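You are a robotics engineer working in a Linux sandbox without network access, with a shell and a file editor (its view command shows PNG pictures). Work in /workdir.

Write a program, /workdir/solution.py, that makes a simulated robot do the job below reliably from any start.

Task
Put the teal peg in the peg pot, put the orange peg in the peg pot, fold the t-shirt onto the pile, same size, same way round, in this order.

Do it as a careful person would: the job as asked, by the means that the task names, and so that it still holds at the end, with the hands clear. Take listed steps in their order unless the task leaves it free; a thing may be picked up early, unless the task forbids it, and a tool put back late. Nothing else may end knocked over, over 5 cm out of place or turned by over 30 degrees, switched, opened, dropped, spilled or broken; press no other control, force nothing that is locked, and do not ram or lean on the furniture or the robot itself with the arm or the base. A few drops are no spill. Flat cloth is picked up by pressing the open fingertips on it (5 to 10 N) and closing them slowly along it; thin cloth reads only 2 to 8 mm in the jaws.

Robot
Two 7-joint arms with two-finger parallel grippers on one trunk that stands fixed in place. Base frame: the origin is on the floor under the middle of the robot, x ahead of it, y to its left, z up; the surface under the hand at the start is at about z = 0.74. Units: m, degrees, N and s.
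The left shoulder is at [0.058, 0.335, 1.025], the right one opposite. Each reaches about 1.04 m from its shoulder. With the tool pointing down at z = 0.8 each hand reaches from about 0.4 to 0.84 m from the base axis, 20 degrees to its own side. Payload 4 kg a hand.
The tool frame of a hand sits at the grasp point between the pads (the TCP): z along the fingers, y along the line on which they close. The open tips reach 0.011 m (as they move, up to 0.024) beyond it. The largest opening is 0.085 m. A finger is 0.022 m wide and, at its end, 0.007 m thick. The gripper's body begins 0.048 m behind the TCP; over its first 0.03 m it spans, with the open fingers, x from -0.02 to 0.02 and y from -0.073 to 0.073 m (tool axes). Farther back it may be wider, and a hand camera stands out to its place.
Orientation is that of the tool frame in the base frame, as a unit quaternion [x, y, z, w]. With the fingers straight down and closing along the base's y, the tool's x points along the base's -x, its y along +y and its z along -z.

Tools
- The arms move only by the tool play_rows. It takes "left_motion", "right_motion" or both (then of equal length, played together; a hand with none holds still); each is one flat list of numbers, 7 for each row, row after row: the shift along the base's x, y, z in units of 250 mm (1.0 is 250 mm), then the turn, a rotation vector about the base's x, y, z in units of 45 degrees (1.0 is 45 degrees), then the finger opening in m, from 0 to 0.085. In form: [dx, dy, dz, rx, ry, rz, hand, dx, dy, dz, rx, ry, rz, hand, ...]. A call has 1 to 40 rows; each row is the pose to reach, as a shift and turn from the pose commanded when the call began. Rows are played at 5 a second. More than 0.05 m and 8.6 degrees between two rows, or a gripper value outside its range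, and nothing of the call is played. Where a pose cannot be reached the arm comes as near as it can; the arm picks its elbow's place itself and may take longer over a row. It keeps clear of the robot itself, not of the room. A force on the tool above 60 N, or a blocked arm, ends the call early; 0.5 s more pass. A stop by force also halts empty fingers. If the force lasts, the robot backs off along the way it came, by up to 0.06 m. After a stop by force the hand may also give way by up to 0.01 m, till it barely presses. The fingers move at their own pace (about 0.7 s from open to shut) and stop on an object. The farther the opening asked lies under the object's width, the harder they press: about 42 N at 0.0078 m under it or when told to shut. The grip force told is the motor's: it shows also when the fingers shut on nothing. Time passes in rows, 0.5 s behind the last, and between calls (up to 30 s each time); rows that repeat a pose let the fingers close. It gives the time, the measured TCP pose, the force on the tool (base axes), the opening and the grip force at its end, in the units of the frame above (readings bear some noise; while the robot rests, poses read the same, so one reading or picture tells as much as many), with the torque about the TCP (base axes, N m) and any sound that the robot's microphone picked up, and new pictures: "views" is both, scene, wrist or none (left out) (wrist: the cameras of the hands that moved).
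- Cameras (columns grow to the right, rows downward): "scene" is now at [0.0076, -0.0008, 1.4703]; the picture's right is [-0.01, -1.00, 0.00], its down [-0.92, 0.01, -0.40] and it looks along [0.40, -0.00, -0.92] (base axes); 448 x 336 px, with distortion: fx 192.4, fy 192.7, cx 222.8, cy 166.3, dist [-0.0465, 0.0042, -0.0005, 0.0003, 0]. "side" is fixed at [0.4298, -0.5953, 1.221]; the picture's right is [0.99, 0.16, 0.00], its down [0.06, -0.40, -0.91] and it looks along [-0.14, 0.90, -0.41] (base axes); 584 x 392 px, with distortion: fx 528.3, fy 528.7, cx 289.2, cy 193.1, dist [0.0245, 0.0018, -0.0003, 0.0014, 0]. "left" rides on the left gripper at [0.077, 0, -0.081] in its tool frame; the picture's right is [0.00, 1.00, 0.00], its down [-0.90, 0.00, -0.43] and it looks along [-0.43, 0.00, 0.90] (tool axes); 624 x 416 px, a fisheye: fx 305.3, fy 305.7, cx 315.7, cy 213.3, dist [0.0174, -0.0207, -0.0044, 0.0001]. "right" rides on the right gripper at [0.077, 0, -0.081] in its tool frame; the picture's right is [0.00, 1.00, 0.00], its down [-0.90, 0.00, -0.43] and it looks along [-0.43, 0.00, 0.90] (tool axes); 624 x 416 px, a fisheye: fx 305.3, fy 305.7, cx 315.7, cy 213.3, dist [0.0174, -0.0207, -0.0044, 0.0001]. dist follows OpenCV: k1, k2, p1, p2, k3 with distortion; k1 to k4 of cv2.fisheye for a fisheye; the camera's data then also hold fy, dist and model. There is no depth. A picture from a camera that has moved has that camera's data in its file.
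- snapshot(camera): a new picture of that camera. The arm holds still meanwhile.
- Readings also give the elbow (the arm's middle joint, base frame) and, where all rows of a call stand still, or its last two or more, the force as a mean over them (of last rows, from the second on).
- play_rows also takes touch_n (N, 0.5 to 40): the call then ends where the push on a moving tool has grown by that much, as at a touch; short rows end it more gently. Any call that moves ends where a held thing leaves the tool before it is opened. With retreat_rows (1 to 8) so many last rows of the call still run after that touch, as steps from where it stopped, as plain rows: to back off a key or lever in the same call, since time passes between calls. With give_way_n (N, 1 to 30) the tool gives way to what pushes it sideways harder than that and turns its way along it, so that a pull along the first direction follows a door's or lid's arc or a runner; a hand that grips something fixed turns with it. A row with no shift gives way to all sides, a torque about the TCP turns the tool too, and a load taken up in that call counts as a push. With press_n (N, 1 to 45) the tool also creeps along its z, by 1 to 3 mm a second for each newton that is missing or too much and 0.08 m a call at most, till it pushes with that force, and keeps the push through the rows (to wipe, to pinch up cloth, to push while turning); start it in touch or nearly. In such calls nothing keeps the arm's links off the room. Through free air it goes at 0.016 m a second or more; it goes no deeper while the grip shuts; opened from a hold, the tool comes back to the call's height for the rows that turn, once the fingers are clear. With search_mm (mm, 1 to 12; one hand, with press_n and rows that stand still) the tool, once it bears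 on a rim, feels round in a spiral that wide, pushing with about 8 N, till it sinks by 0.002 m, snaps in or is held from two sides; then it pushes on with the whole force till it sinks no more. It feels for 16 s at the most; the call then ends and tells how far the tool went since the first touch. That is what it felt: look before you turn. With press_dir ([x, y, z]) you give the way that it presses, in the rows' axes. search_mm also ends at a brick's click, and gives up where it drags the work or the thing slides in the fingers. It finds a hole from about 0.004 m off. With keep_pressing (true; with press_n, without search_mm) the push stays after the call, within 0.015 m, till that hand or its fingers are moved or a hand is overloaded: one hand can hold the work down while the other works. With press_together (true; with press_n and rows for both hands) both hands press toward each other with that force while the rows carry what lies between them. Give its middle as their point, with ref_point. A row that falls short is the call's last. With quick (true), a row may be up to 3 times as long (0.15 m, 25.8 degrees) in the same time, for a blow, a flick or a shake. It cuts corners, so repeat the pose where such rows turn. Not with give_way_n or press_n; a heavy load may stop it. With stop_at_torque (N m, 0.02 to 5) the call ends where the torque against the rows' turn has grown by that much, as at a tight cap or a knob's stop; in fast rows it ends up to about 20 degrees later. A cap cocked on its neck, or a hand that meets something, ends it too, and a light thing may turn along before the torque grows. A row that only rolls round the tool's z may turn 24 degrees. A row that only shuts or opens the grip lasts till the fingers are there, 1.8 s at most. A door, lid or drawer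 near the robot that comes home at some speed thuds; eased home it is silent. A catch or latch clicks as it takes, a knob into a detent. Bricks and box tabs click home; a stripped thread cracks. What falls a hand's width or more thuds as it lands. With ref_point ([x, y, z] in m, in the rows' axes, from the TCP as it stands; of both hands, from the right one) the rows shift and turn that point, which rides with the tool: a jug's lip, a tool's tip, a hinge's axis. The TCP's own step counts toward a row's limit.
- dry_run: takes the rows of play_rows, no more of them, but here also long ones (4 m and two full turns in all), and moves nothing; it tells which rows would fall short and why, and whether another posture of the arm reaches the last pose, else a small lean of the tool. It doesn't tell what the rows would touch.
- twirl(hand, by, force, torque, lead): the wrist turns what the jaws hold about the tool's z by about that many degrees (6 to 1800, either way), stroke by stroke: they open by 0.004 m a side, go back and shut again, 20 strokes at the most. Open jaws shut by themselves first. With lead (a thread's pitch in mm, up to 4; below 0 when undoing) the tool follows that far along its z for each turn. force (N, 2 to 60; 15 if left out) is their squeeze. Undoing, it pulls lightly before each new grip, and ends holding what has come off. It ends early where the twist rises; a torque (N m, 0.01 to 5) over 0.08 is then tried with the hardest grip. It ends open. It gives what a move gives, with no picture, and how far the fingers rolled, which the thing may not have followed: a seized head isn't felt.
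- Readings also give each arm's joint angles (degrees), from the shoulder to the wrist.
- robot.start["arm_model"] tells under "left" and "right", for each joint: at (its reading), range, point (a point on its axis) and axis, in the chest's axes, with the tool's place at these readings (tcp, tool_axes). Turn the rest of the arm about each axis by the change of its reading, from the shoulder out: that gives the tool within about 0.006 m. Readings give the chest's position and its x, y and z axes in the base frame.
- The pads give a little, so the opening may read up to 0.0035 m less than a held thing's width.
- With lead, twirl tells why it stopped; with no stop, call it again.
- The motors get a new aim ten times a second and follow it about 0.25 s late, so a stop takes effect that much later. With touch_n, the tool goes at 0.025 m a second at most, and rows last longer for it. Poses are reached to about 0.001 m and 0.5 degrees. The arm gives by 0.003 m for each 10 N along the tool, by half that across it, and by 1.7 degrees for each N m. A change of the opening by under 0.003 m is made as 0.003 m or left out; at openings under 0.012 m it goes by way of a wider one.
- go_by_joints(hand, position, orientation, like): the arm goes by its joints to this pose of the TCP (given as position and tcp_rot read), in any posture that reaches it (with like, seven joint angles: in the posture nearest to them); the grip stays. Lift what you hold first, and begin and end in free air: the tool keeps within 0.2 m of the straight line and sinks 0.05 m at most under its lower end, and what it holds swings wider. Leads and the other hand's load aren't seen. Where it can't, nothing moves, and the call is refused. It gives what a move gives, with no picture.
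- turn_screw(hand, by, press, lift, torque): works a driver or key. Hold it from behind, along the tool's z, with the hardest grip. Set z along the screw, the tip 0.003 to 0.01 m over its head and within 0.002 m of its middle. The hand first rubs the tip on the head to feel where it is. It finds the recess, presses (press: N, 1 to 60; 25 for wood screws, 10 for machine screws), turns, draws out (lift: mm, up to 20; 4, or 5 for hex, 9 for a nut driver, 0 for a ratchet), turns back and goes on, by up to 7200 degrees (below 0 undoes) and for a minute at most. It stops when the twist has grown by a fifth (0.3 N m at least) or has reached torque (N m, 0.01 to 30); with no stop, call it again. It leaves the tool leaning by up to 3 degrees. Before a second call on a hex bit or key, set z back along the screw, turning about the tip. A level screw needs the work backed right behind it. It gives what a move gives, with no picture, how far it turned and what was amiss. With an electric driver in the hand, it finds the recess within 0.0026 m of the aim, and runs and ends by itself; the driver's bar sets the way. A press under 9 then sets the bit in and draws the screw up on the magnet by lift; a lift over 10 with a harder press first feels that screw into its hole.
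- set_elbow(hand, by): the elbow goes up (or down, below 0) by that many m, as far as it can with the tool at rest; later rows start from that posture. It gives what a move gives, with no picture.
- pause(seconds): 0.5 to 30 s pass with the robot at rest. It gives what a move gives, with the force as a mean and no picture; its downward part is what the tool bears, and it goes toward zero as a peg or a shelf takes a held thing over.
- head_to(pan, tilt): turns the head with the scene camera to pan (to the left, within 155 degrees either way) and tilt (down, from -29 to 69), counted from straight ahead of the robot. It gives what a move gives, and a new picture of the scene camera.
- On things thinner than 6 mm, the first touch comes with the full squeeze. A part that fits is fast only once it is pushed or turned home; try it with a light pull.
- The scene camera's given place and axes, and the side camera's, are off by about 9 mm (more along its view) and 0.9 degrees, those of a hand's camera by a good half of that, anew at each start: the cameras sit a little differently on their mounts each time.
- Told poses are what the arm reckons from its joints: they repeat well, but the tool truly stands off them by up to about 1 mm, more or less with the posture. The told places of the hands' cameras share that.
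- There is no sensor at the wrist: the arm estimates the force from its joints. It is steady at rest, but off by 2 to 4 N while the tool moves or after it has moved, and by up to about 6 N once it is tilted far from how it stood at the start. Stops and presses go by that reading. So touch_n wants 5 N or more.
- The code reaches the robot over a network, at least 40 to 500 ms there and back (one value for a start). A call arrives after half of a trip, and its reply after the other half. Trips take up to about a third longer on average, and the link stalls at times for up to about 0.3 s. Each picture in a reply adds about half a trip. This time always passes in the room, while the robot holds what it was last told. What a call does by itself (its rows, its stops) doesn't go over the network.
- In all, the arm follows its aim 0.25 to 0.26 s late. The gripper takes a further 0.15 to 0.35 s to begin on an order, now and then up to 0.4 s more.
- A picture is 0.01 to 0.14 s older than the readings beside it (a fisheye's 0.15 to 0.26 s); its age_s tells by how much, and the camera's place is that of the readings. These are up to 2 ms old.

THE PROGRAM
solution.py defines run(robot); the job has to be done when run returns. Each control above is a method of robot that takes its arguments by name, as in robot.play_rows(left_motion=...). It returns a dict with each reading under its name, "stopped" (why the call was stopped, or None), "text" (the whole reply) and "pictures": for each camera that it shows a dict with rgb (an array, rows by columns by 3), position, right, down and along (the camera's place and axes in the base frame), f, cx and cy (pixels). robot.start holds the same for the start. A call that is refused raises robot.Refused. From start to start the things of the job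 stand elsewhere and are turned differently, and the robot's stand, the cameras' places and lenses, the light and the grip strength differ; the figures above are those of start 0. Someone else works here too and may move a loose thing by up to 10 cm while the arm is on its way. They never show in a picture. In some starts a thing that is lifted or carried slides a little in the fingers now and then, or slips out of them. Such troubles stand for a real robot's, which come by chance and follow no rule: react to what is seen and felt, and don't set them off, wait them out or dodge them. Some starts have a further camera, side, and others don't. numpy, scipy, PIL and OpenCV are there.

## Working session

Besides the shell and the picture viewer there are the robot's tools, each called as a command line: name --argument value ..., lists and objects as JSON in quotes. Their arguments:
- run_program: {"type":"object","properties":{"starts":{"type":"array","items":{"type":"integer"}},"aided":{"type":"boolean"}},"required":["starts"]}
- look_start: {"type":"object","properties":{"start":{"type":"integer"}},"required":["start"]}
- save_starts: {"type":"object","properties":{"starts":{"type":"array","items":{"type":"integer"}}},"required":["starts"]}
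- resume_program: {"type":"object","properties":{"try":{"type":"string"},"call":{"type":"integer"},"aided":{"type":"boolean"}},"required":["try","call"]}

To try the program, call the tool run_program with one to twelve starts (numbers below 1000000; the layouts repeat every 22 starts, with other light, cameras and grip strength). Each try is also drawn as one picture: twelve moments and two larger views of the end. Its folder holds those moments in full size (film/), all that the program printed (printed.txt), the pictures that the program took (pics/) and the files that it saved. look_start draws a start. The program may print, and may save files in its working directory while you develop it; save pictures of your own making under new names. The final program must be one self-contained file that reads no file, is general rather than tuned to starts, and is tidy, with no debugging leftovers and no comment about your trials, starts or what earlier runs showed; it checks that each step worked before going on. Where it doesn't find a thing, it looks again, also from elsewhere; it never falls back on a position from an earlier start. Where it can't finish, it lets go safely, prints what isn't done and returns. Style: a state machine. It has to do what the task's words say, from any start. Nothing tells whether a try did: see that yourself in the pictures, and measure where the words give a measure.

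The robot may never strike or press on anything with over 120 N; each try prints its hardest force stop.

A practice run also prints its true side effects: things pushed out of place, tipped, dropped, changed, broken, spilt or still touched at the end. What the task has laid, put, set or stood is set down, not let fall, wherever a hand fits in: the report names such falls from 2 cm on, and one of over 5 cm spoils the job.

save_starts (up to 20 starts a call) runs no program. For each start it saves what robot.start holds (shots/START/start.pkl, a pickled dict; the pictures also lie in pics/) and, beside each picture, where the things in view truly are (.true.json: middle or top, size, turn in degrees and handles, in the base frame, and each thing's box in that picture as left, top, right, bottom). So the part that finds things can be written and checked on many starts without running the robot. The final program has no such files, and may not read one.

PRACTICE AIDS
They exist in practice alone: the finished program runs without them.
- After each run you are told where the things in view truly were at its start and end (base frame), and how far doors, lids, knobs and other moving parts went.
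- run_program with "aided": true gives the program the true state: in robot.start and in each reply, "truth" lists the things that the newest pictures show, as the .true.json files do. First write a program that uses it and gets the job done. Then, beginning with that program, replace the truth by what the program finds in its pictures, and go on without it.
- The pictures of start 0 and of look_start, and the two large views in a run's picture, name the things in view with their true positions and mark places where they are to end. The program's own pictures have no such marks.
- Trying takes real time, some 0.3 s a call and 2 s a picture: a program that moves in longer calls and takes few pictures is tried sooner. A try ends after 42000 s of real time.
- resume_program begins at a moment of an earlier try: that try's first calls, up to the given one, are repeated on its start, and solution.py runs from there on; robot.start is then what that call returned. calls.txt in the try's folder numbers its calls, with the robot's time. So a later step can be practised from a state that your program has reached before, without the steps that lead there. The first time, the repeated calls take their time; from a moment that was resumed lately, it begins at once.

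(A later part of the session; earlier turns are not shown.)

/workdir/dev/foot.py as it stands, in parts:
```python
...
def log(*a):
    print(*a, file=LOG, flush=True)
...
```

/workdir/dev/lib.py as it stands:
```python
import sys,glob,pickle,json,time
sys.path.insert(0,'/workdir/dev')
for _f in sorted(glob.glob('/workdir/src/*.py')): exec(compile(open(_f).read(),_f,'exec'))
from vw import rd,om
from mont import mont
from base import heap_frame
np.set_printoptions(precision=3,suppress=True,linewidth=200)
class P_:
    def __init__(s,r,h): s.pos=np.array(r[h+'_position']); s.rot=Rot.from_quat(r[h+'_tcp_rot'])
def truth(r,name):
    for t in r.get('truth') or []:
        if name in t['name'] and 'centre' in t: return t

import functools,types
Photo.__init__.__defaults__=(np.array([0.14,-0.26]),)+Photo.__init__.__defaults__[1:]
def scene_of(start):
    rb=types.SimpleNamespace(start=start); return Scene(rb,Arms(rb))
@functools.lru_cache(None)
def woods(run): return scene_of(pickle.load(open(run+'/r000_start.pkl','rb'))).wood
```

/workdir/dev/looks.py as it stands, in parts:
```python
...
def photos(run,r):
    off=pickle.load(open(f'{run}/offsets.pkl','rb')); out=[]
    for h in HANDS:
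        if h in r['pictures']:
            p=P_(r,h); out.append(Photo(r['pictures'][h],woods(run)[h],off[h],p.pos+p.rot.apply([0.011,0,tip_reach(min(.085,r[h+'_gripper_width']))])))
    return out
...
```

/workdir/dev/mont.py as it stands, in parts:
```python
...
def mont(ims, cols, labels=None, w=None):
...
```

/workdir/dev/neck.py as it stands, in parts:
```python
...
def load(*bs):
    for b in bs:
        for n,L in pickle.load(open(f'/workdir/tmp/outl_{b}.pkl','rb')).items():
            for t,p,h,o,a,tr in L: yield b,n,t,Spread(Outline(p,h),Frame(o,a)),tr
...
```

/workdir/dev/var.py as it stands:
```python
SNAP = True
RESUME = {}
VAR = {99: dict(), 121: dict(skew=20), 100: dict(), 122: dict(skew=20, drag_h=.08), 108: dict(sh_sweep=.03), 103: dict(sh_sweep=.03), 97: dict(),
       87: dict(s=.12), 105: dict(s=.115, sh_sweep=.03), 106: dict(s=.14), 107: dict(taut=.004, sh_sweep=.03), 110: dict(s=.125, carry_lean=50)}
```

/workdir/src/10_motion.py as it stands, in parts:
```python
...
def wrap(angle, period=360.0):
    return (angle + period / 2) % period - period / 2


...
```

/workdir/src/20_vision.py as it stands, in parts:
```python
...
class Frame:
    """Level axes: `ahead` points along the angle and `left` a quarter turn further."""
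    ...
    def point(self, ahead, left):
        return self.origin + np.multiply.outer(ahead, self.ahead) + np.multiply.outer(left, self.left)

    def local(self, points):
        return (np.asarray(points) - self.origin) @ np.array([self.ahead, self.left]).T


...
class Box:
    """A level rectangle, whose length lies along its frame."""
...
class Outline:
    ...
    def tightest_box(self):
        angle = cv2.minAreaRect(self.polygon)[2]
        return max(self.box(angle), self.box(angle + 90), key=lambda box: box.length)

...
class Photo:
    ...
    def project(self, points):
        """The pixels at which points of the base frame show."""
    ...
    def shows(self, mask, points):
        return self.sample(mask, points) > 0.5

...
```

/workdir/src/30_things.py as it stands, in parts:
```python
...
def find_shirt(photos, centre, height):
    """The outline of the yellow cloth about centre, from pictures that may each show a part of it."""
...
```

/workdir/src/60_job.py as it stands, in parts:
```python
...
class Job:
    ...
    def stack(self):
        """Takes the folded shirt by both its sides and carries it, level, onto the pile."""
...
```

run_program --starts '[87,97,99,100,103,105,106,107,108,110,121,122]' --aided true

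```text
start 87: the program ran to its end; ended at 313 s after 107 calls; force stops 0; side effects: none; picture: runs/014_start87/film.png
truly, at the start (base frame, m): teal peg middle [0.519, 0.437, 0.748], turned -60.0 degrees; peg pot top [0.712, 0.61, 0.75], turned -83.0 degrees; orange peg middle [0.624, 0.519, 0.753], turned -47.0 degrees; yellow t-shirt middle [0.648, 0.234, 0.775], its own corners (two of the hem, then the upper outer ends) [[0.603, 0.224, 0.743], [0.644, 0.222, 0.741], [0.701, 0.167, 0.741], [0.618, 0.334, 0.741]], the middle of its top edge [0.7, 0.253, 0.746], 20% lying open; peg mat middle [0.648, 0.602, 0.743], turned -83.0 degrees; peg pot middle [0.712, 0.61, 0.766], turned -83.0 degrees; folded blue t-shirt middle [0.563, -0.138, 0.78], turned -61.0 degrees; folded green t-shirt middle [0.569, -0.133, 0.759], turned -64.0 degrees; clothes board middle [0.565, -0.131, 0.744], turned -62.0 degrees
truly, at the end (base frame, m): teal peg middle [0.708, 0.63, 0.758], turned -173.0 degrees; peg pot top [0.712, 0.611, 0.75], turned -83.0 degrees; orange peg middle [0.715, 0.591, 0.758], turned 7.0 degrees; yellow t-shirt middle [0.549, -0.154, 0.807], its own corners (two of the hem, then the upper outer ends) [[0.59, -0.075, 0.807], [0.633, -0.178, 0.796], [0.549, -0.134, 0.802], [0.584, -0.18, 0.812]], the middle of its top edge [0.622, -0.082, 0.792], 26% lying open; peg mat middle [0.648, 0.602, 0.743], turned -83.0 degrees
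on pile [-0.119 -0.105] [0.101 0.091] 0.228 0.19 0.0363

start 97: the program ran to its end; ended at 343 s after 108 calls; force stops 0; side effects: none; picture: runs/014_start97/film.png
truly, at the start (base frame, m): teal peg middle [0.589, 0.119, 0.754], turned -25.0 degrees; peg pot top [0.718, 0.106, 0.75], turned -87.0 degrees; orange peg middle [0.456, 0.129, 0.748], turned -166.0 degrees; yellow t-shirt middle [0.685, -0.176, 0.775], its own corners (two of the hem, then the upper outer ends) [[0.64, -0.189, 0.743], [0.682, -0.189, 0.741], [0.742, -0.239, 0.741], [0.648, -0.078, 0.741]], the middle of its top edge [0.735, -0.153, 0.746], 21% lying open
truly, at the end (base frame, m): teal peg middle [0.724, 0.127, 0.758], turned 3.0 degrees; peg pot top [0.718, 0.106, 0.75], turned -87.0 degrees; orange peg middle [0.722, 0.085, 0.758], turned -176.0 degrees; yellow t-shirt middle [0.64, -0.552, 0.807], its own corners (two of the hem, then the upper outer ends) [[0.695, -0.51, 0.795], [0.704, -0.557, 0.797], [0.655, -0.589, 0.802], [0.646, -0.561, 0.81]], the middle of its top edge [0.748, -0.538, 0.792], 25% lying open; folded blue t-shirt middle [0.651, -0.544, 0.78], turned -82.0 degrees; folded green t-shirt middle [0.663, -0.533, 0.759], turned -84.0 degrees; clothes board middle [0.656, -0.539, 0.744], turned -83.0 degrees
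on pile [-0.109 -0.097] [0.118 0.089] 0.227 0.19 0.0353

start 99: the program ran to its end; ended at 323 s after 110 calls; force stops 0; side effects: none; picture: runs/014_start99/film.png
truly, at the start (base frame, m): teal peg middle [0.318, -0.009, 0.748], turned 2.0 degrees; peg pot top [0.572, 0.084, 0.75], turned -110.0 degrees; orange peg middle [0.447, 0.032, 0.752], turned -118.0 degrees; yellow t-shirt middle [0.503, -0.225, 0.775], its own corners (two of the hem, then the upper outer ends) [[0.458, -0.238, 0.743], [0.5, -0.238, 0.741], [0.559, -0.289, 0.741], [0.467, -0.127, 0.741]], the middle of its top edge [0.553, -0.203, 0.746], 21% lying open; peg mat middle [0.511, 0.106, 0.743], turned -110.0 degrees; peg pot middle [0.572, 0.084, 0.766], turned -110.0 degrees
truly, at the end (base frame, m): teal peg middle [0.58, 0.102, 0.758], turned -19.0 degrees; peg pot top [0.572, 0.084, 0.75], turned -110.0 degrees; orange peg middle [0.567, 0.063, 0.758], turned 159.0 degrees; yellow t-shirt middle [0.503, -0.656, 0.806], its own corners (two of the hem, then the upper outer ends) [[0.569, -0.675, 0.803], [0.534, -0.755, 0.811], [0.498, -0.663, 0.795], [0.507, -0.679, 0.813]], the middle of its top edge [0.611, -0.694, 0.792], 26% lying open; folded blue t-shirt middle [0.517, -0.669, 0.78], turned -114.0 degrees; folded green t-shirt middle [0.526, -0.664, 0.759], turned -117.0 degrees; clothes board middle [0.523, -0.667, 0.744], turned -116.0 degrees
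on pile [-0.124 -0.08 ] [0.115 0.103] 0.229 0.19 0.0377

start 100: the program ran to its end; ended at 347 s after 126 calls; force stops 0; side effects: none; picture: runs/014_start100/film.png
truly, at the start (base frame, m): teal peg middle [0.521, 0.165, 0.751], turned 37.0 degrees; peg pot top [0.741, 0.161, 0.75], turned -107.0 degrees; orange peg middle [0.608, 0.12, 0.753], turned 81.0 degrees; yellow t-shirt middle [0.653, -0.033, 0.775], its own corners (two of the hem, then the upper outer ends) [[0.607, -0.036, 0.743], [0.648, -0.045, 0.741], [0.695, -0.108, 0.741], [0.639, 0.07, 0.741]], the middle of its top edge [0.707, -0.022, 0.746], 21% lying open; peg mat middle [0.679, 0.18, 0.743], turned -107.0 degrees; peg pot middle [0.741, 0.161, 0.766], turned -107.0 degrees
truly, at the end (base frame, m): teal peg middle [0.747, 0.181, 0.758], turned -16.0 degrees; peg pot top [0.741, 0.161, 0.75], turned -107.0 degrees; orange peg middle [0.738, 0.141, 0.758], turned -16.0 degrees; yellow t-shirt middle [0.762, -0.495, 0.801], its own corners (two of the hem, then the upper outer ends) [[0.736, -0.404, 0.756], [0.681, -0.352, 0.744], [0.846, -0.57, 0.792], [0.75, -0.481, 0.812]], the middle of its top edge [0.887, -0.515, 0.792], 30% lying open
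on pile [-0.12  -0.113] [0.125 0.163] 0.23 0.19 0.038

start 103: the program ran to its end; ended at 308 s after 114 calls; force stops 0; side effects: none; picture: runs/014_start103/film.png
truly, at the start (base frame, m): teal peg middle [0.536, -0.003, 0.752], turned 127.0 degrees; peg pot top [0.654, 0.086, 0.75], turned -100.0 degrees; orange peg middle [0.557, 0.093, 0.754], turned -91.0 degrees; yellow t-shirt middle [0.609, -0.232, 0.775], its own corners (two of the hem, then the upper outer ends) [[0.566, -0.248, 0.743], [0.607, -0.245, 0.741], [0.67, -0.292, 0.741], [0.566, -0.137, 0.741]], the middle of its top edge [0.658, -0.206, 0.746], 21% lying open; peg mat middle [0.594, 0.096, 0.743], turned -85.0 degrees; peg pot middle [0.654, 0.086, 0.766], turned -100.0 degrees
truly, at the end (base frame, m): teal peg middle [0.658, 0.106, 0.758], turned 171.0 degrees; peg pot top [0.654, 0.086, 0.75], turned -100.0 degrees; orange peg middle [0.65, 0.065, 0.758], turned 168.0 degrees; yellow t-shirt middle [0.62, -0.582, 0.806], its own corners (two of the hem, then the upper outer ends) [[0.67, -0.541, 0.797], [0.703, -0.58, 0.799], [0.598, -0.542, 0.801], [0.631, -0.569, 0.8]], the middle of its top edge [0.726, -0.552, 0.792], 25% lying open; folded blue t-shirt middle [0.623, -0.58, 0.78], turned -62.0 degrees; folded green t-shirt middle [0.629, -0.576, 0.759], turned -64.0 degrees; clothes board middle [0.625, -0.574, 0.744], turned -63.0 degrees
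on pile [-0.097 -0.101] [0.115 0.101] 0.228 0.191 0.0348

start 105: the program ran to its end; ended at 337 s after 112 calls; force stops 0; side effects: none; picture: runs/014_start105/film.png
truly, at the start (base frame, m): teal peg middle [0.53, 0.059, 0.752], turned -96.0 degrees; peg pot top [0.71, 0.115, 0.75], turned -103.0 degrees; orange peg middle [0.623, 0.146, 0.754], turned 54.0 degrees; yellow t-shirt middle [0.582, -0.125, 0.775], its own corners (two of the hem, then the upper outer ends) [[0.536, -0.116, 0.743], [0.573, -0.135, 0.741], [0.602, -0.208, 0.741], [0.595, -0.021, 0.741]], the middle of its top edge [0.637, -0.128, 0.746], 21% lying open; peg mat middle [0.646, 0.13, 0.743], turned -103.0 degrees; peg pot middle [0.71, 0.115, 0.766], turned -103.0 degrees
truly, at the end (base frame, m): teal peg middle [0.709, 0.132, 0.758], turned -14.0 degrees; peg pot top [0.71, 0.115, 0.75], turned -103.0 degrees; orange peg middle [0.707, 0.091, 0.758], turned -9.0 degrees; yellow t-shirt middle [0.671, -0.559, 0.807], its own corners (two of the hem, then the upper outer ends) [[0.722, -0.5, 0.803], [0.745, -0.545, 0.801], [0.674, -0.555, 0.796], [0.685, -0.546, 0.814]], the middle of its top edge [0.776, -0.513, 0.792], 25% lying open; folded blue t-shirt middle [0.682, -0.555, 0.78], turned -71.0 degrees
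on pile [-0.112 -0.091] [0.118 0.099] 0.228 0.189 0.0356

start 106: the program ran to its end; ended at 335 s after 108 calls; force stops 0; side effects: none; picture: runs/014_start106/film.png
truly, at the start (base frame, m): teal peg middle [0.412, 0.047, 0.751], turned 37.0 degrees; peg pot top [0.308, 0.103, 0.748], turned 166.0 degrees; orange peg middle [0.474, 0.104, 0.754], turned -25.0 degrees; yellow t-shirt middle [0.477, -0.161, 0.775], its own corners (two of the hem, then the upper outer ends) [[0.431, -0.165, 0.743], [0.472, -0.173, 0.741], [0.52, -0.236, 0.741], [0.462, -0.058, 0.741]], the middle of its top edge [0.531, -0.149, 0.746], 21% lying open; peg mat middle [0.474, 0.132, 0.743], turned -106.0 degrees; peg pot middle [0.307, 0.103, 0.764], turned 166.0 degrees
truly, at the end (base frame, m): teal peg middle [0.291, 0.11, 0.755], turned -102.0 degrees; peg pot top [0.309, 0.103, 0.748], turned 166.0 degrees; orange peg middle [0.331, 0.1, 0.758], turned -102.0 degrees; yellow t-shirt middle [0.418, -0.56, 0.807], its own corners (two of the hem, then the upper outer ends) [[0.508, -0.549, 0.799], [0.466, -0.656, 0.806], [0.392, -0.582, 0.817], [0.408, -0.521, 0.807]], the middle of its top edge [0.523, -0.603, 0.792], 28% lying open; folded blue t-shirt middle [0.42, -0.558, 0.78], turned -101.0 degrees; folded green t-shirt middle [0.43, -0.559, 0.759], turned -104.0 degrees; clothes board middle [0.426, -0.554, 0.744], turned -103.0 degrees
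on pile [-0.096 -0.109] [0.126 0.108] 0.229 0.191 0.041

start 107: the program ran to its end; ended at 306 s after 108 calls; force stops 0; side effects: none; picture: runs/014_start107/film.png
truly, at the start (base frame, m): teal peg middle [0.416, 0.131, 0.753], turned 41.0 degrees; peg pot top [0.587, 0.196, 0.75], turned 88.0 degrees; orange peg middle [0.311, 0.135, 0.748], turned -32.0 degrees; yellow t-shirt middle [0.455, -0.217, 0.775], its own corners (two of the hem, then the upper outer ends) [[0.412, -0.233, 0.743], [0.453, -0.23, 0.741], [0.516, -0.277, 0.741], [0.412, -0.122, 0.741]], the middle of its top edge [0.504, -0.191, 0.747], 20% lying open; peg mat middle [0.526, 0.212, 0.743], turned -88.0 degrees; peg pot middle [0.587, 0.196, 0.766], turned 88.0 degrees
truly, at the end (base frame, m): teal peg middle [0.594, 0.217, 0.758], turned -4.0 degrees; peg pot top [0.592, 0.195, 0.75], turned 88.0 degrees; orange peg middle [0.594, 0.176, 0.758], turned -2.0 degrees; yellow t-shirt middle [0.57, -0.55, 0.808], its own corners (two of the hem, then the upper outer ends) [[0.656, -0.52, 0.798], [0.641, -0.614, 0.797], [0.574, -0.538, 0.808], [0.562, -0.581, 0.809]], the middle of its top edge [0.669, -0.56, 0.795], 24% lying open; folded blue t-shirt middle [0.569, -0.55, 0.78], turned -107.0 degrees; folded green t-shirt middle [0.579, -0.549, 0.759], turned -110.0 degrees; clothes board middle [0.575, -0.547, 0.744], turned -108.0 degrees
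on pile [-0.091 -0.095] [0.115 0.1  ] 0.229 0.191 0.0296

start 108: the program ran to its end; ended at 296 s after 110 calls; force stops 0; side effects: none; picture: runs/014_start108/film.png
truly, at the start (base frame, m): teal peg middle [0.593, 0.146, 0.754], turned 137.0 degrees; peg pot top [0.725, 0.173, 0.75], turned -106.0 degrees; orange peg middle [0.455, 0.146, 0.748], turned -58.0 degrees; yellow t-shirt middle [0.626, -0.208, 0.775], its own corners (two of the hem, then the upper outer ends) [[0.581, -0.22, 0.743], [0.623, -0.221, 0.741], [0.682, -0.272, 0.741], [0.591, -0.109, 0.741]], the middle of its top edge [0.676, -0.186, 0.747], 20% lying open; peg mat middle [0.662, 0.191, 0.743], turned -106.0 degrees; peg pot middle [0.725, 0.173, 0.766], turned -106.0 degrees
truly, at the end (base frame, m): teal peg middle [0.734, 0.191, 0.758], turned 164.0 degrees; peg pot top [0.725, 0.173, 0.75], turned -106.0 degrees; orange peg middle [0.72, 0.153, 0.758], turned -17.0 degrees; yellow t-shirt middle [0.691, -0.535, 0.805], its own corners (two of the hem, then the upper outer ends) [[0.754, -0.547, 0.797], [0.76, -0.575, 0.805], [0.712, -0.502, 0.799], [0.704, -0.556, 0.8]], the middle of its top edge [0.801, -0.567, 0.792], 26% lying open; folded blue t-shirt middle [0.698, -0.53, 0.78], turned -106.0 degrees
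on pile [-0.108 -0.102] [0.12  0.085] 0.228 0.19 0.037

start 110: the program ran to its end; ended at 326 s after 113 calls; force stops 0; side effects: none; picture: runs/014_start110/film.png
truly, at the start (base frame, m): teal peg middle [0.343, 0.136, 0.748], turned -1.0 degrees; peg pot top [0.522, 0.25, 0.75], turned -118.0 degrees; orange peg middle [0.369, 0.228, 0.752], turned -71.0 degrees; yellow t-shirt middle [0.351, -0.04, 0.775], its own corners (two of the hem, then the upper outer ends) [[0.305, -0.037, 0.743], [0.344, -0.051, 0.741], [0.383, -0.119, 0.741], [0.351, 0.065, 0.741]], the middle of its top edge [0.406, -0.036, 0.746], 21% lying open; peg mat middle [0.465, 0.281, 0.743], turned -118.0 degrees; peg pot middle [0.522, 0.25, 0.766], turned -118.0 degrees
truly, at the end (base frame, m): teal peg middle [0.532, 0.269, 0.758], turned -27.0 degrees; peg pot top [0.522, 0.25, 0.75], turned -118.0 degrees; orange peg middle [0.515, 0.234, 0.758], turned -29.0 degrees; yellow t-shirt middle [0.369, -0.465, 0.807], its own corners (two of the hem, then the upper outer ends) [[0.428, -0.394, 0.802], [0.464, -0.48, 0.798], [0.382, -0.486, 0.807], [0.377, -0.471, 0.817]], the middle of its top edge [0.476, -0.424, 0.792], 27% lying open; folded blue t-shirt middle [0.377, -0.467, 0.78], turned -70.0 degrees; folded green t-shirt middle [0.385, -0.458, 0.759], turned -72.0 degrees; clothes board middle [0.38, -0.461, 0.744], turned -71.0 degrees; peg mat middle [0.465, 0.281, 0.743], turned -118.0 degrees; peg pot middle [0.522, 0.25, 0.766], turned -118.0 degrees
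on pile [-0.102 -0.099] [0.118 0.113] 0.228 0.191 0.04

start 121: the program ran to its end; ended at 320 s after 113 calls; force stops 0; side effects: none; picture: runs/014_start121/film.png
truly, at the start (base frame, m): teal peg middle [0.318, -0.009, 0.748], turned 2.0 degrees; peg pot top [0.572, 0.084, 0.75], turned -110.0 degrees; orange peg middle [0.447, 0.032, 0.752], turned -118.0 degrees; yellow t-shirt middle [0.503, -0.225, 0.775], its own corners (two of the hem, then the upper outer ends) [[0.458, -0.238, 0.743], [0.5, -0.238, 0.741], [0.559, -0.289, 0.741], [0.467, -0.127, 0.741]], the middle of its top edge [0.553, -0.202, 0.746], 21% lying open; peg mat middle [0.511, 0.106, 0.743], turned -110.0 degrees; peg pot middle [0.572, 0.084, 0.766], turned -110.0 degrees
truly, at the end (base frame, m): teal peg middle [0.581, 0.101, 0.758], turned -22.0 degrees; peg pot top [0.572, 0.084, 0.75], turned -110.0 degrees; orange peg middle [0.567, 0.064, 0.758], turned 159.0 degrees; yellow t-shirt middle [0.523, -0.647, 0.804], its own corners (two of the hem, then the upper outer ends) [[0.594, -0.607, 0.804], [0.563, -0.743, 0.811], [0.558, -0.617, 0.799], [0.553, -0.699, 0.801]], the middle of its top edge [0.629, -0.672, 0.792], 27% lying open; folded blue t-shirt middle [0.517, -0.669, 0.78], turned -114.0 degrees; folded green t-shirt middle [0.526, -0.664, 0.759], turned -117.0 degrees; clothes board middle [0.523, -0.667, 0.744], turned -116.0 degrees
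on pile [-0.108 -0.079] [0.123 0.119] 0.227 0.19 0.038

start 122: the program ran to its end; ended at 324 s after 111 calls; force stops 0; side effects: none; picture: runs/014_start122/film.png
truly, at the start (base frame, m): teal peg middle [0.521, 0.165, 0.751], turned 37.0 degrees; peg pot top [0.741, 0.161, 0.75], turned -107.0 degrees; orange peg middle [0.608, 0.12, 0.753], turned 81.0 degrees; yellow t-shirt middle [0.653, -0.033, 0.775], its own corners (two of the hem, then the upper outer ends) [[0.607, -0.036, 0.743], [0.648, -0.045, 0.741], [0.695, -0.108, 0.741], [0.639, 0.07, 0.741]], the middle of its top edge [0.707, -0.022, 0.746], 21% lying open; peg mat middle [0.679, 0.18, 0.743], turned -107.0 degrees; peg pot middle [0.741, 0.161, 0.766], turned -107.0 degrees
truly, at the end (base frame, m): teal peg middle [0.75, 0.176, 0.758], turned -18.0 degrees; peg pot top [0.741, 0.161, 0.75], turned -107.0 degrees; orange peg middle [0.737, 0.138, 0.758], turned -17.0 degrees; yellow t-shirt middle [0.789, -0.542, 0.803], its own corners (two of the hem, then the upper outer ends) [[0.849, -0.5, 0.798], [0.857, -0.592, 0.799], [0.777, -0.513, 0.799], [0.834, -0.566, 0.8]], the middle of its top edge [0.902, -0.544, 0.792], 27% lying open
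on pile [-0.099 -0.118] [0.122 0.079] 0.228 0.191 0.0382
```

```bash
cd /workdir && cat > dev/final.py <<'E'
# final state on the pile, in the pile's frame: final.py BATCH [starts] cols
import sys; sys.path.insert(0,'/workdir/dev')
from looks import *
import re
b=sys.argv[1]; ims=[];lab=[]; res=0.001; half=0.16
def boxes(run):
    out=None
    for l in open(run+'/log.txt'):
        m=re.match(r' +search pile (\{.*\}) (\S+) (\S+)',l)
        if m: f=eval(m.group(1)); out=Box(Frame(np.array(f['origin']),f['angle']),float(m.group(2)),float(m.group(3)))
    return out
def view(phs,fr,z):
    a,l=np.meshgrid(np.arange(half,-half,-res),np.arange(half,-half,-res),indexing='ij'); P3=np.dstack([fr.point(a,l),np.full_like(a,z)])
    im=np.zeros(a.shape+(3,),np.uint8); best=np.full(a.shape,9.)
    for ph in phs:
        uv=ph.project(P3).astype(np.float32); I=cv2.remap(np.ascontiguousarray(ph.data['rgb'][...,::-1]),uv[...,0],uv[...,1],cv2.INTER_CUBIC)
        d=np.linalg.norm(P3[...,:2]-ph.position[:2],axis=-1)+3*~ph.shows(ph.clear,P3); k=d<best; im[k]=I[k]; best[k]=d[k]
    return im
px=lambda q:np.round(np.stack([half-np.asarray(q)[...,1],half-np.asarray(q)[...,0]],-1)/res).astype(np.int32)
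for n in eval(sys.argv[2]):
    run=f'/workdir/runs/{b}_start{n}'; pile=boxes(run)
    for tag in os.environ.get('TAGS','fold_across,inspect').split(','):
        fs=[(f,pickle.load(open(f,'rb'))) for f in sorted(glob.glob(f'{run}/r*_{tag}*.pkl'))]
        fs=[(f,r) for f,r in fs if 'right' in r['pictures'] or 'left' in r['pictures']]
        if not fs: ims.append(np.zeros((9,9,3),np.uint8)); lab.append(f'{n} none'); continue
        f,r=fs[-1] if tag!='inspect' else fs[0]; phs=photos(run,r); s=truth(r,'yellow')
        if tag=='inspect': fr=pile.frame; z=0.803
        else:
            z=0.765; o=find_shirt(phs,np.mean([p.position[:2] for p in phs],0)+[.03,0],0.755); bx=o.tightest_box(); fr=Frame(bx.centre,wrap(bx.frame.angle,90))
        im=view(phs,fr,z)
        cv2.polylines(im,[px(np.array([[1,1],[1,-1],[-1,-1],[-1,1]])*[.1145,.0945])],True,(255,0,0),1)
        if s:
            for q in s['own_corners']+[s['neck']]: cv2.circle(im,tuple(px(fr.local(q[:2]))),2,(0,0,255),-1)
        ims.append(im); lab.append(f"{n} {tag[:6]} {s and s['top_z']}")
cv2.imwrite('/workdir/tmp/a.png',mont(ims,int(sys.argv[3]),lab))
E
python dev/final.py 014 "[87,97,99,100,103,105,106,107,108,110,121,122]" 6; for n in 87 97 99 100 103 105 106 107 108 110 121 122; do echo $n $(grep -c "^== " runs/014_start$n/log.txt) $(grep "TRY stack\|TRY fold_across" runs/014_start$n/log.txt | sed 's/TRY//; s/left//; s/right//') $(grep SHORT runs/014_start$n/log.txt | cut -c1-30); done
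```

```text
87 11 fold_across 0 {'': (0.0053, 8), '': (0.004, 6)} stack 0 {'': (0.0067, 11), '': (0.0065, 7)} SHORT 0 0.0 left [(-40, in
97 11 fold_across 0 {'': (0.0024, 8), '': (0.0044, 9)} stack 0 {'': (0.0064, 6), '': (0.0068, 11)} SHORT 10 0.004 left [(-40,
99 11 fold_across 0 {'': (0.0031, 8), '': (0.0044, 13)} stack 0 {'': (0.0073, 11), '': (0.0068, 11)} SHORT 40 0.008 left [(-40,
100 12 fold_across 0 {'': (0.0051, 9), '': (0.0035, 11)} stack 0 {'': (0.0074, 8), '': (0.0035, 5)} stack 1 {'': (0.0031, 5)} stack 2 {'': (0.0039, 8)} stack 0 {'': (0.0074, 12), '': (0.0066, 7)} SHORT 40 0.024 left [(-40, SHORT 40 0.032 left [(-40,
103 11 fold_across 0 {'': (0.0037, 8), '': (0.0041, 11)} stack 0 {'': (0.0078, 12), '': (0.0078, 10)} SHORT 0 0.012 left [(-40,
105 11 fold_across 0 {'': (0.0034, 7), '': (0.0034, 8)} stack 0 {'': (0.0072, 5), '': (0.0065, 8)} SHORT 10 0.02 left [(-40,
106 11 fold_across 0 {'': (0.0019, 10), '': (0.0035, 12)} stack 0 {'': (0.0064, 11), '': (0.0077, 11)} SHORT 0 0.0 left [(-40, np
107 11 fold_across 0 {'': (0.0023, 8), '': (0.0043, 8)} stack 0 {'': (0.0076, 10), '': (0.0069, 10)} SHORT 10 0.0 left [(-40, i
108 11 fold_across 0 {'': (0.0032, 7), '': (0.0032, 10)} stack 0 {'': (0.0068, 13), '': (0.0048, 7)} stack 1 {'': (0.0064, 8)} SHORT 40 0.0 left [(-40, i
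110 12 fold_across 0 {'': (0.002, 7), '': (0.004, 12)} stack 0 {'': (0.0073, 7), '': (0.0069, 9)} SHORT 0 0.0 left [(-40, np
121 11 fold_across 0 {'': (0.004, 8), '': (0.0043, 11)} stack 0 {'': (0.0079, 8), '': (0.0076, 12)} SHORT 20 0.06 left [(-20,
122 11 fold_across 0 {'': (0.0031, 10), '': (0.0031, 9)} stack 0 {'': (0.0071, 9), '': (0.0065, 9)} SHORT 20 0.052000000000000
```

View /workdir/tmp/a.png

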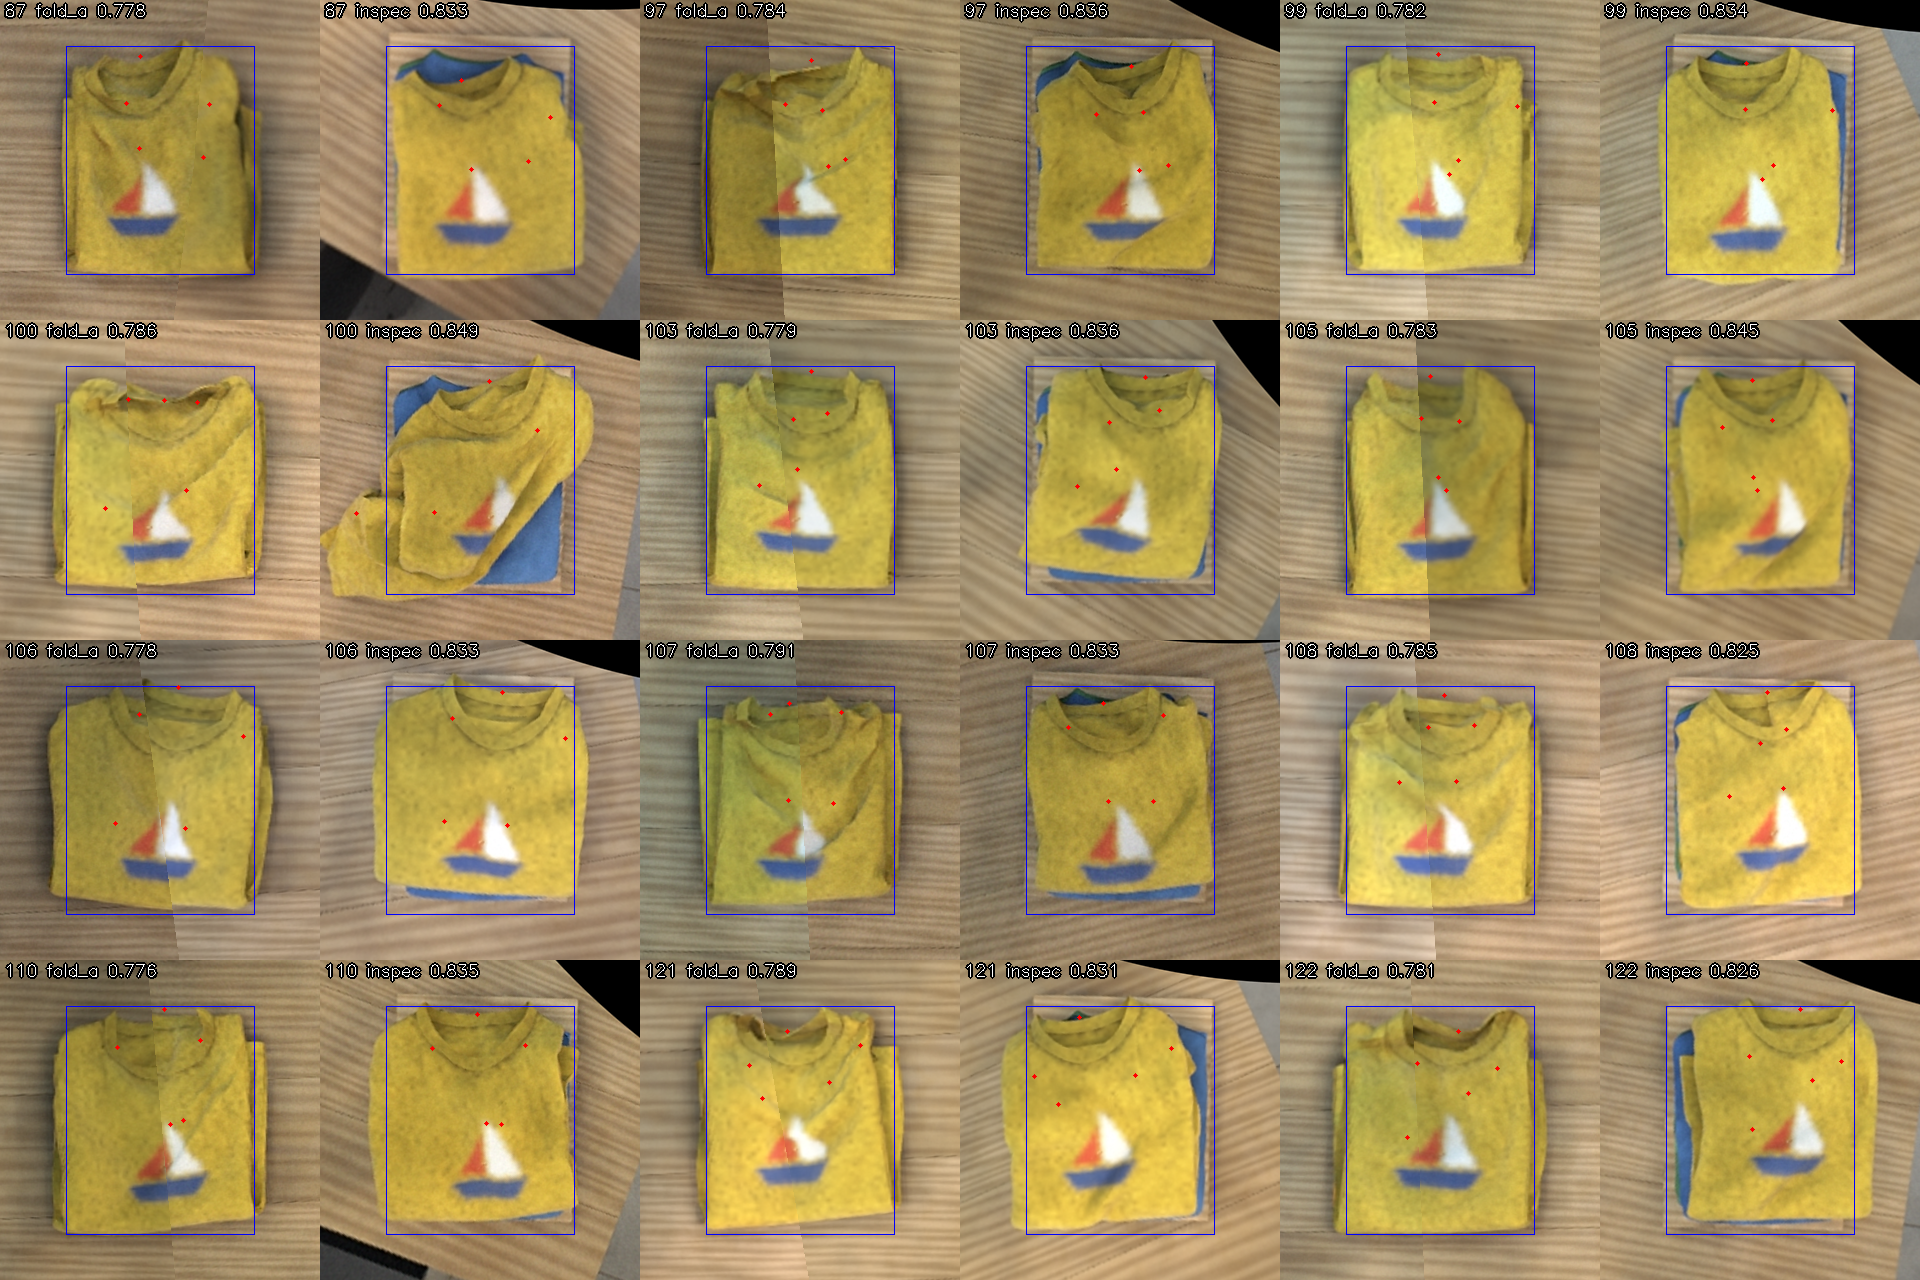

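```bash
cd /workdir; wc -l src/*.py dev/foot.py dev/var.py; cat src/00_head.py src/10_motion.py
```

```text
   18 src/00_head.py
  253 src/10_motion.py
  220 src/20_vision.py
  174 src/30_things.py
  174 src/40_scene.py
  180 src/50_handling.py
   63 src/55_transfer.py
  264 src/60_job.py
  102 dev/foot.py
    4 dev/var.py
 1452 total
"""Puts the teal and the orange peg into the peg pot, then folds the t-shirt onto the pile.

The job is a state machine (see Job). Each state looks, acts, checks what came of it and
names the state to go on with. Lengths are in m and angles in degrees, in the base frame.
"""
import math
from collections import Counter
from dataclasses import dataclass, replace
from itertools import product

import cv2
import numpy as np
from scipy import ndimage, stats
from scipy.spatial.transform import Rotation as Rot


class Stuck(Exception):
    """The job can't go on; the text tells why."""


# ---------------------------------------------------------------- motion

HANDS = ("left", "right")
SIDE = {"left": 1.0, "right": -1.0}
OTHER = {"left": "right", "right": "left"}
UPPER_ARM, FOREARM, HAND_LENGTH = 0.4207, 0.3144, 0.3095
WRIST_REACH, WRIST_ROLL = 0.712, 135
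FINGER_WIDTH, FINGER_THICKNESS = 0.022, 0.007
OPEN = 0.085
UP = np.array([0.0, 0.0, 1.0])
UPRIGHT = np.zeros(2)


def unit(degrees):
    return np.array([math.cos(math.radians(degrees)), math.sin(math.radians(degrees))])


def heading(v):
    return math.degrees(math.atan2(v[1], v[0]))


def wrap(angle, period=360.0):
    return (angle + period / 2) % period - period / 2


def at(xy, z):
    return np.array([xy[0], xy[1], z], float)


def both(make):
    return {hand: make(hand) for hand in HANDS}


def tip_reach(opening):
    """How far the fingertips stand out beyond the TCP; the fingers swing on links."""
    return math.sqrt(0.0575 ** 2 - (opening / 2 - 0.0055) ** 2) - 0.033


TIPS = UP * tip_reach(0.0)


@dataclass(frozen=True, eq=False)
class Pose:
    """A tool pose. The fingers point down, then lean by |lean| degrees toward `lean`.

    yaw turns the tool about the vertical: the camera sits toward yaw + 180 degrees
    and the jaws close along yaw + 90 degrees. It is not wrapped, as the wrist isn't endless.
    """
    pos: np.ndarray
    yaw: float
    lean: np.ndarray
    grip: float

    @classmethod
    def bringing(cls, carried, point, yaw, lean, grip):
        """The pose that brings `carried`, a point of the tool frame, to `point`."""
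        pose = cls(np.array(point, float), yaw, np.array(lean, float), grip)
        return pose.moved(-pose.rot.apply(carried))

    @property
    def rot(self):
        tilt = Rot.from_rotvec([self.lean[1], -self.lean[0], 0.0], degrees=True)
        return tilt * Rot.from_euler("z", self.yaw, degrees=True) * Rot.from_quat([0, 1, 0, 0])

    @property
    def fingers(self):
        return self.rot.apply(UP)

    @property
    def tips(self):
        return self.pos + self.rot.apply(TIPS)

    def but(self, **changes):
        return replace(self, **changes)

    def moved(self, shift):
        return replace(self, pos=self.pos + shift)

    def toward(self, other, t):
        return Pose(self.pos + (other.pos - self.pos) * t, self.yaw + (other.yaw - self.yaw) * t,
                    self.lean + (other.lean - self.lean) * t, self.grip + (other.grip - self.grip) * t)


class Arms:
    """Moves the hands through poses and keeps track of what they were told."""

    REST = np.array([0.35, 0.52, 1.06])
    REST_JOINTS = [-32.0, 6.0, 0.0, 98.0, 0.0, 76.0, 0.0]

    def __init__(self, robot):
        self.robot = robot
        self.reading = robot.start
        chest = np.array(robot.start["chest position"])
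        self.shoulder = both(lambda hand: chest + robot.start["arm_model"][hand]["point"][1])
        self.pose = both(lambda hand: self.resting(hand).but(
            yaw=self.easy_yaw(hand, self.reading[hand + "_position"]) - SIDE[hand] * self.joints(hand)[6]))
        self.pose = both(self.measured)

    def joints(self, hand):
        return self.reading[hand + "_joint angles"]

    def width(self, hand):
        return self.reading[hand + "_gripper_width"]

    def push(self, hand):
        """How hard the hand bears down."""
        return self.reading[hand + "_wrist_force"][2]

    def measured(self, hand):
        rot = Rot.from_quat(self.reading[hand + "_tcp_rot"])
        fingers = rot.apply(UP)
        lean = unit(heading(fingers)) * math.degrees(math.acos(np.clip(-fingers[2], -1, 1)))
        upright = Rot.from_rotvec([-lean[1], lean[0], 0.0], degrees=True) * rot
        told = self.pose[hand]
        yaw = told.yaw + wrap(heading(upright.apply([-1, 0, 0])) - told.yaw)
        return Pose(np.array(self.reading[hand + "_position"]), yaw, lean, told.grip)

    def nearest(self, point):
        return min(HANDS, key=lambda hand: np.linalg.norm(point[:2] - self.shoulder[hand][:2]))

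    def bearing(self, hand, point):
        return heading(np.asarray(point)[:2] - self.shoulder[hand][:2])

    def easy_yaw(self, hand, point):
        """The yaw that has the wrist in the middle of its roll."""
        return 180 + self.bearing(hand, point)

    def yaw_closing(self, hand, point, closing, like=None):
        """A yaw within the wrist's roll whose jaws close along that heading, as near to `like` as can be."""
        easy = self.easy_yaw(hand, point)
        nearest = easy + wrap(closing - 90 - easy, 180)
        yaws = [yaw for yaw in (nearest, nearest - 180, nearest + 180) if abs(yaw - easy) <= WRIST_ROLL]
        return min(yaws, key=lambda yaw: abs(yaw - (easy if like is None else like)))

    def reaches(self, hand, pose):
        """Whether the wrist is within the arm's span and need not bend past its stop."""
        wrist = pose.pos - HAND_LENGTH * pose.fingers - self.shoulder[hand]
        span = np.linalg.norm(wrist)
        if not 0.28 < span <= WRIST_REACH:
            return False
        crook = math.acos((FOREARM ** 2 + span ** 2 - UPPER_ARM ** 2) / (2 * FOREARM * span))
        slope = math.asin(wrist[2] / span) - crook
        forearm = at(unit(heading(wrist)) * math.cos(slope), math.sin(slope))
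        return forearm @ pose.fingers > math.cos(math.radians(100))

    def reaching(self, hand, point, yaw, grip, lean=UPRIGHT, carried=TIPS):
        """The pose with the fingertips at point, leaning along the arm as far as the reach asks."""
        out, easy = unit(self.bearing(hand, point)), self.easy_yaw(hand, point)
        yaw = np.clip(yaw, easy - WRIST_ROLL, easy + WRIST_ROLL)
        for extra in sorted(range(-30, 80, 2), key=abs):
            pose = Pose.bringing(carried, point, yaw, lean + out * extra, grip)
            if self.reaches(hand, pose):
                return pose
        raise Stuck(f"the {hand} hand can't reach {np.round(point, 2)}")

    def raised(self, height, poses):
        """These poses, that much higher."""
        return {hand: self.reaching(hand, pose.tips + UP * height, pose.yaw, pose.grip, pose.lean)
                for hand, pose in poses.items()}

    def rising(self, hands, level):
        """The way straight up from where these hands are, toward that level."""
        return {hand: self.raised(np.clip(level - self.pose[hand].pos[2], 0, 0.12), {hand: self.pose[hand]})[hand]
                for hand in hands}

    def standing(self, hand, point, yaw, opening, lean=UPRIGHT):
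        """The pose with both open fingertips on the level of point.

        It leans across the jaws only, and turns from yaw where the reach asks for more than that.
        """
        slack = self.easy_yaw(hand, point) - yaw
        for turn in range(0, WRIST_ROLL + 1, 5):
            turned = yaw + np.clip(slack, -turn, turn)
            for tilt in sorted(range(-46 - turn // 4, 35, 2), key=lambda tilt: abs(tilt - lean @ unit(turned))):
                corner = UP * FINGER_WIDTH / 2 * abs(math.sin(math.radians(tilt)))
                pose = Pose.bringing(UP * tip_reach(opening), point + corner, turned, unit(turned) * tilt, opening)
                if self.reaches(hand, pose):
                    return pose
        raise Stuck(f"the {hand} hand can't reach {np.round(point, 2)}")

    def resting(self, hand):
        pos = self.REST * [1, SIDE[hand], 1]
        return Pose(pos, self.easy_yaw(hand, pos), UPRIGHT, OPEN)

    def rest(self, *hands):
        """Draws hands up and aside, and brings their arms into the posture with the elbow up."""
        for hand in hands:
            if self.wound_up(hand) and self.pose[hand].pos[2] > 0.95:
                self.unwind(hand)
        self.move(self.rising(hands, 1.0), {hand: self.resting(hand) for hand in hands})
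        for hand in hands:
            if self.wound_up(hand):
                self.unwind(hand)

    def make_way_for(self, hand):
        if np.linalg.norm(self.pose[OTHER[hand]].pos - self.resting(OTHER[hand]).pos) > 0.02:
            self.rest(OTHER[hand])

    def wound_up(self, hand):
        """Whether the upper arm or the wrist has rolled far from its middle."""
        return abs(self.joints(hand)[2]) > 45 or abs(self.joints(hand)[6]) > 125

    def unwind(self, hand):
        pose = self.resting(hand)
        try:
            self.reading = self.robot.go_by_joints(hand=hand, position=pose.pos.tolist(),
                                                   orientation=pose.rot.as_quat().tolist(), like=self.REST_JOINTS)
        except self.robot.Refused:
            return
        self.pose[hand] = pose.but(grip=self.pose[hand].grip)
        self.pose[hand] = self.measured(hand)

    def move(self, *stations, step=0.045, views=None, **options):
        """Goes through stations ({hand: Pose}, optionally with "step") and tells whether it got to the last."""
        hands = [hand for hand in HANDS if any(hand in station for station in stations)]
        now = {hand: self.pose[hand] for hand in hands}
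        path = []
        for station in stations:
            goal = {hand: station.get(hand, now[hand]) for hand in hands}
            count = max(self.rows_between(now[hand], goal[hand], station.get("step", step)) for hand in hands)
            path += [{hand: now[hand].toward(goal[hand], k / count) for hand in hands} for k in range(1, count + 1)]
            now = goal
        for first in range(0, len(path), 40):
            if views and first + 40 >= len(path):
                options["views"] = views
            if not self.play(path[first:first + 40], dict(options)):
                return False
        return True

    @staticmethod
    def rows_between(a, b, step):
        turn = math.hypot(np.linalg.norm(b.lean - a.lean), b.yaw - a.yaw) + np.linalg.norm(b.lean - a.lean) * 0.4
        return max(1, math.ceil(np.linalg.norm(b.pos - a.pos) / step), math.ceil(turn / 8.2))

    def play(self, path, options):
        for hand in path[0]:
            origin, rows = self.pose[hand], []
            back = origin.rot.inv()
            for station in path:
                pose = station[hand]
                rows += [*((pose.pos - origin.pos) / 0.25), *((pose.rot * back).as_rotvec(degrees=True) / 45),
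                         min(max(pose.grip, 0.0), OPEN)]
            options[hand + "_motion"] = [round(float(value), 6) for value in rows]
        self.reading = self.robot.play_rows(**options)
        self.pose.update(path[-1])
        arrived = not self.reading["stopped"] and "out of reach" not in self.reading["text"] and all(
            np.linalg.norm(pose.pos - self.reading[hand + "_position"]) < 0.015 for hand, pose in path[-1].items())
        if not arrived:
            for hand in path[-1]:
                self.pose[hand] = self.measured(hand)
        return arrived
```

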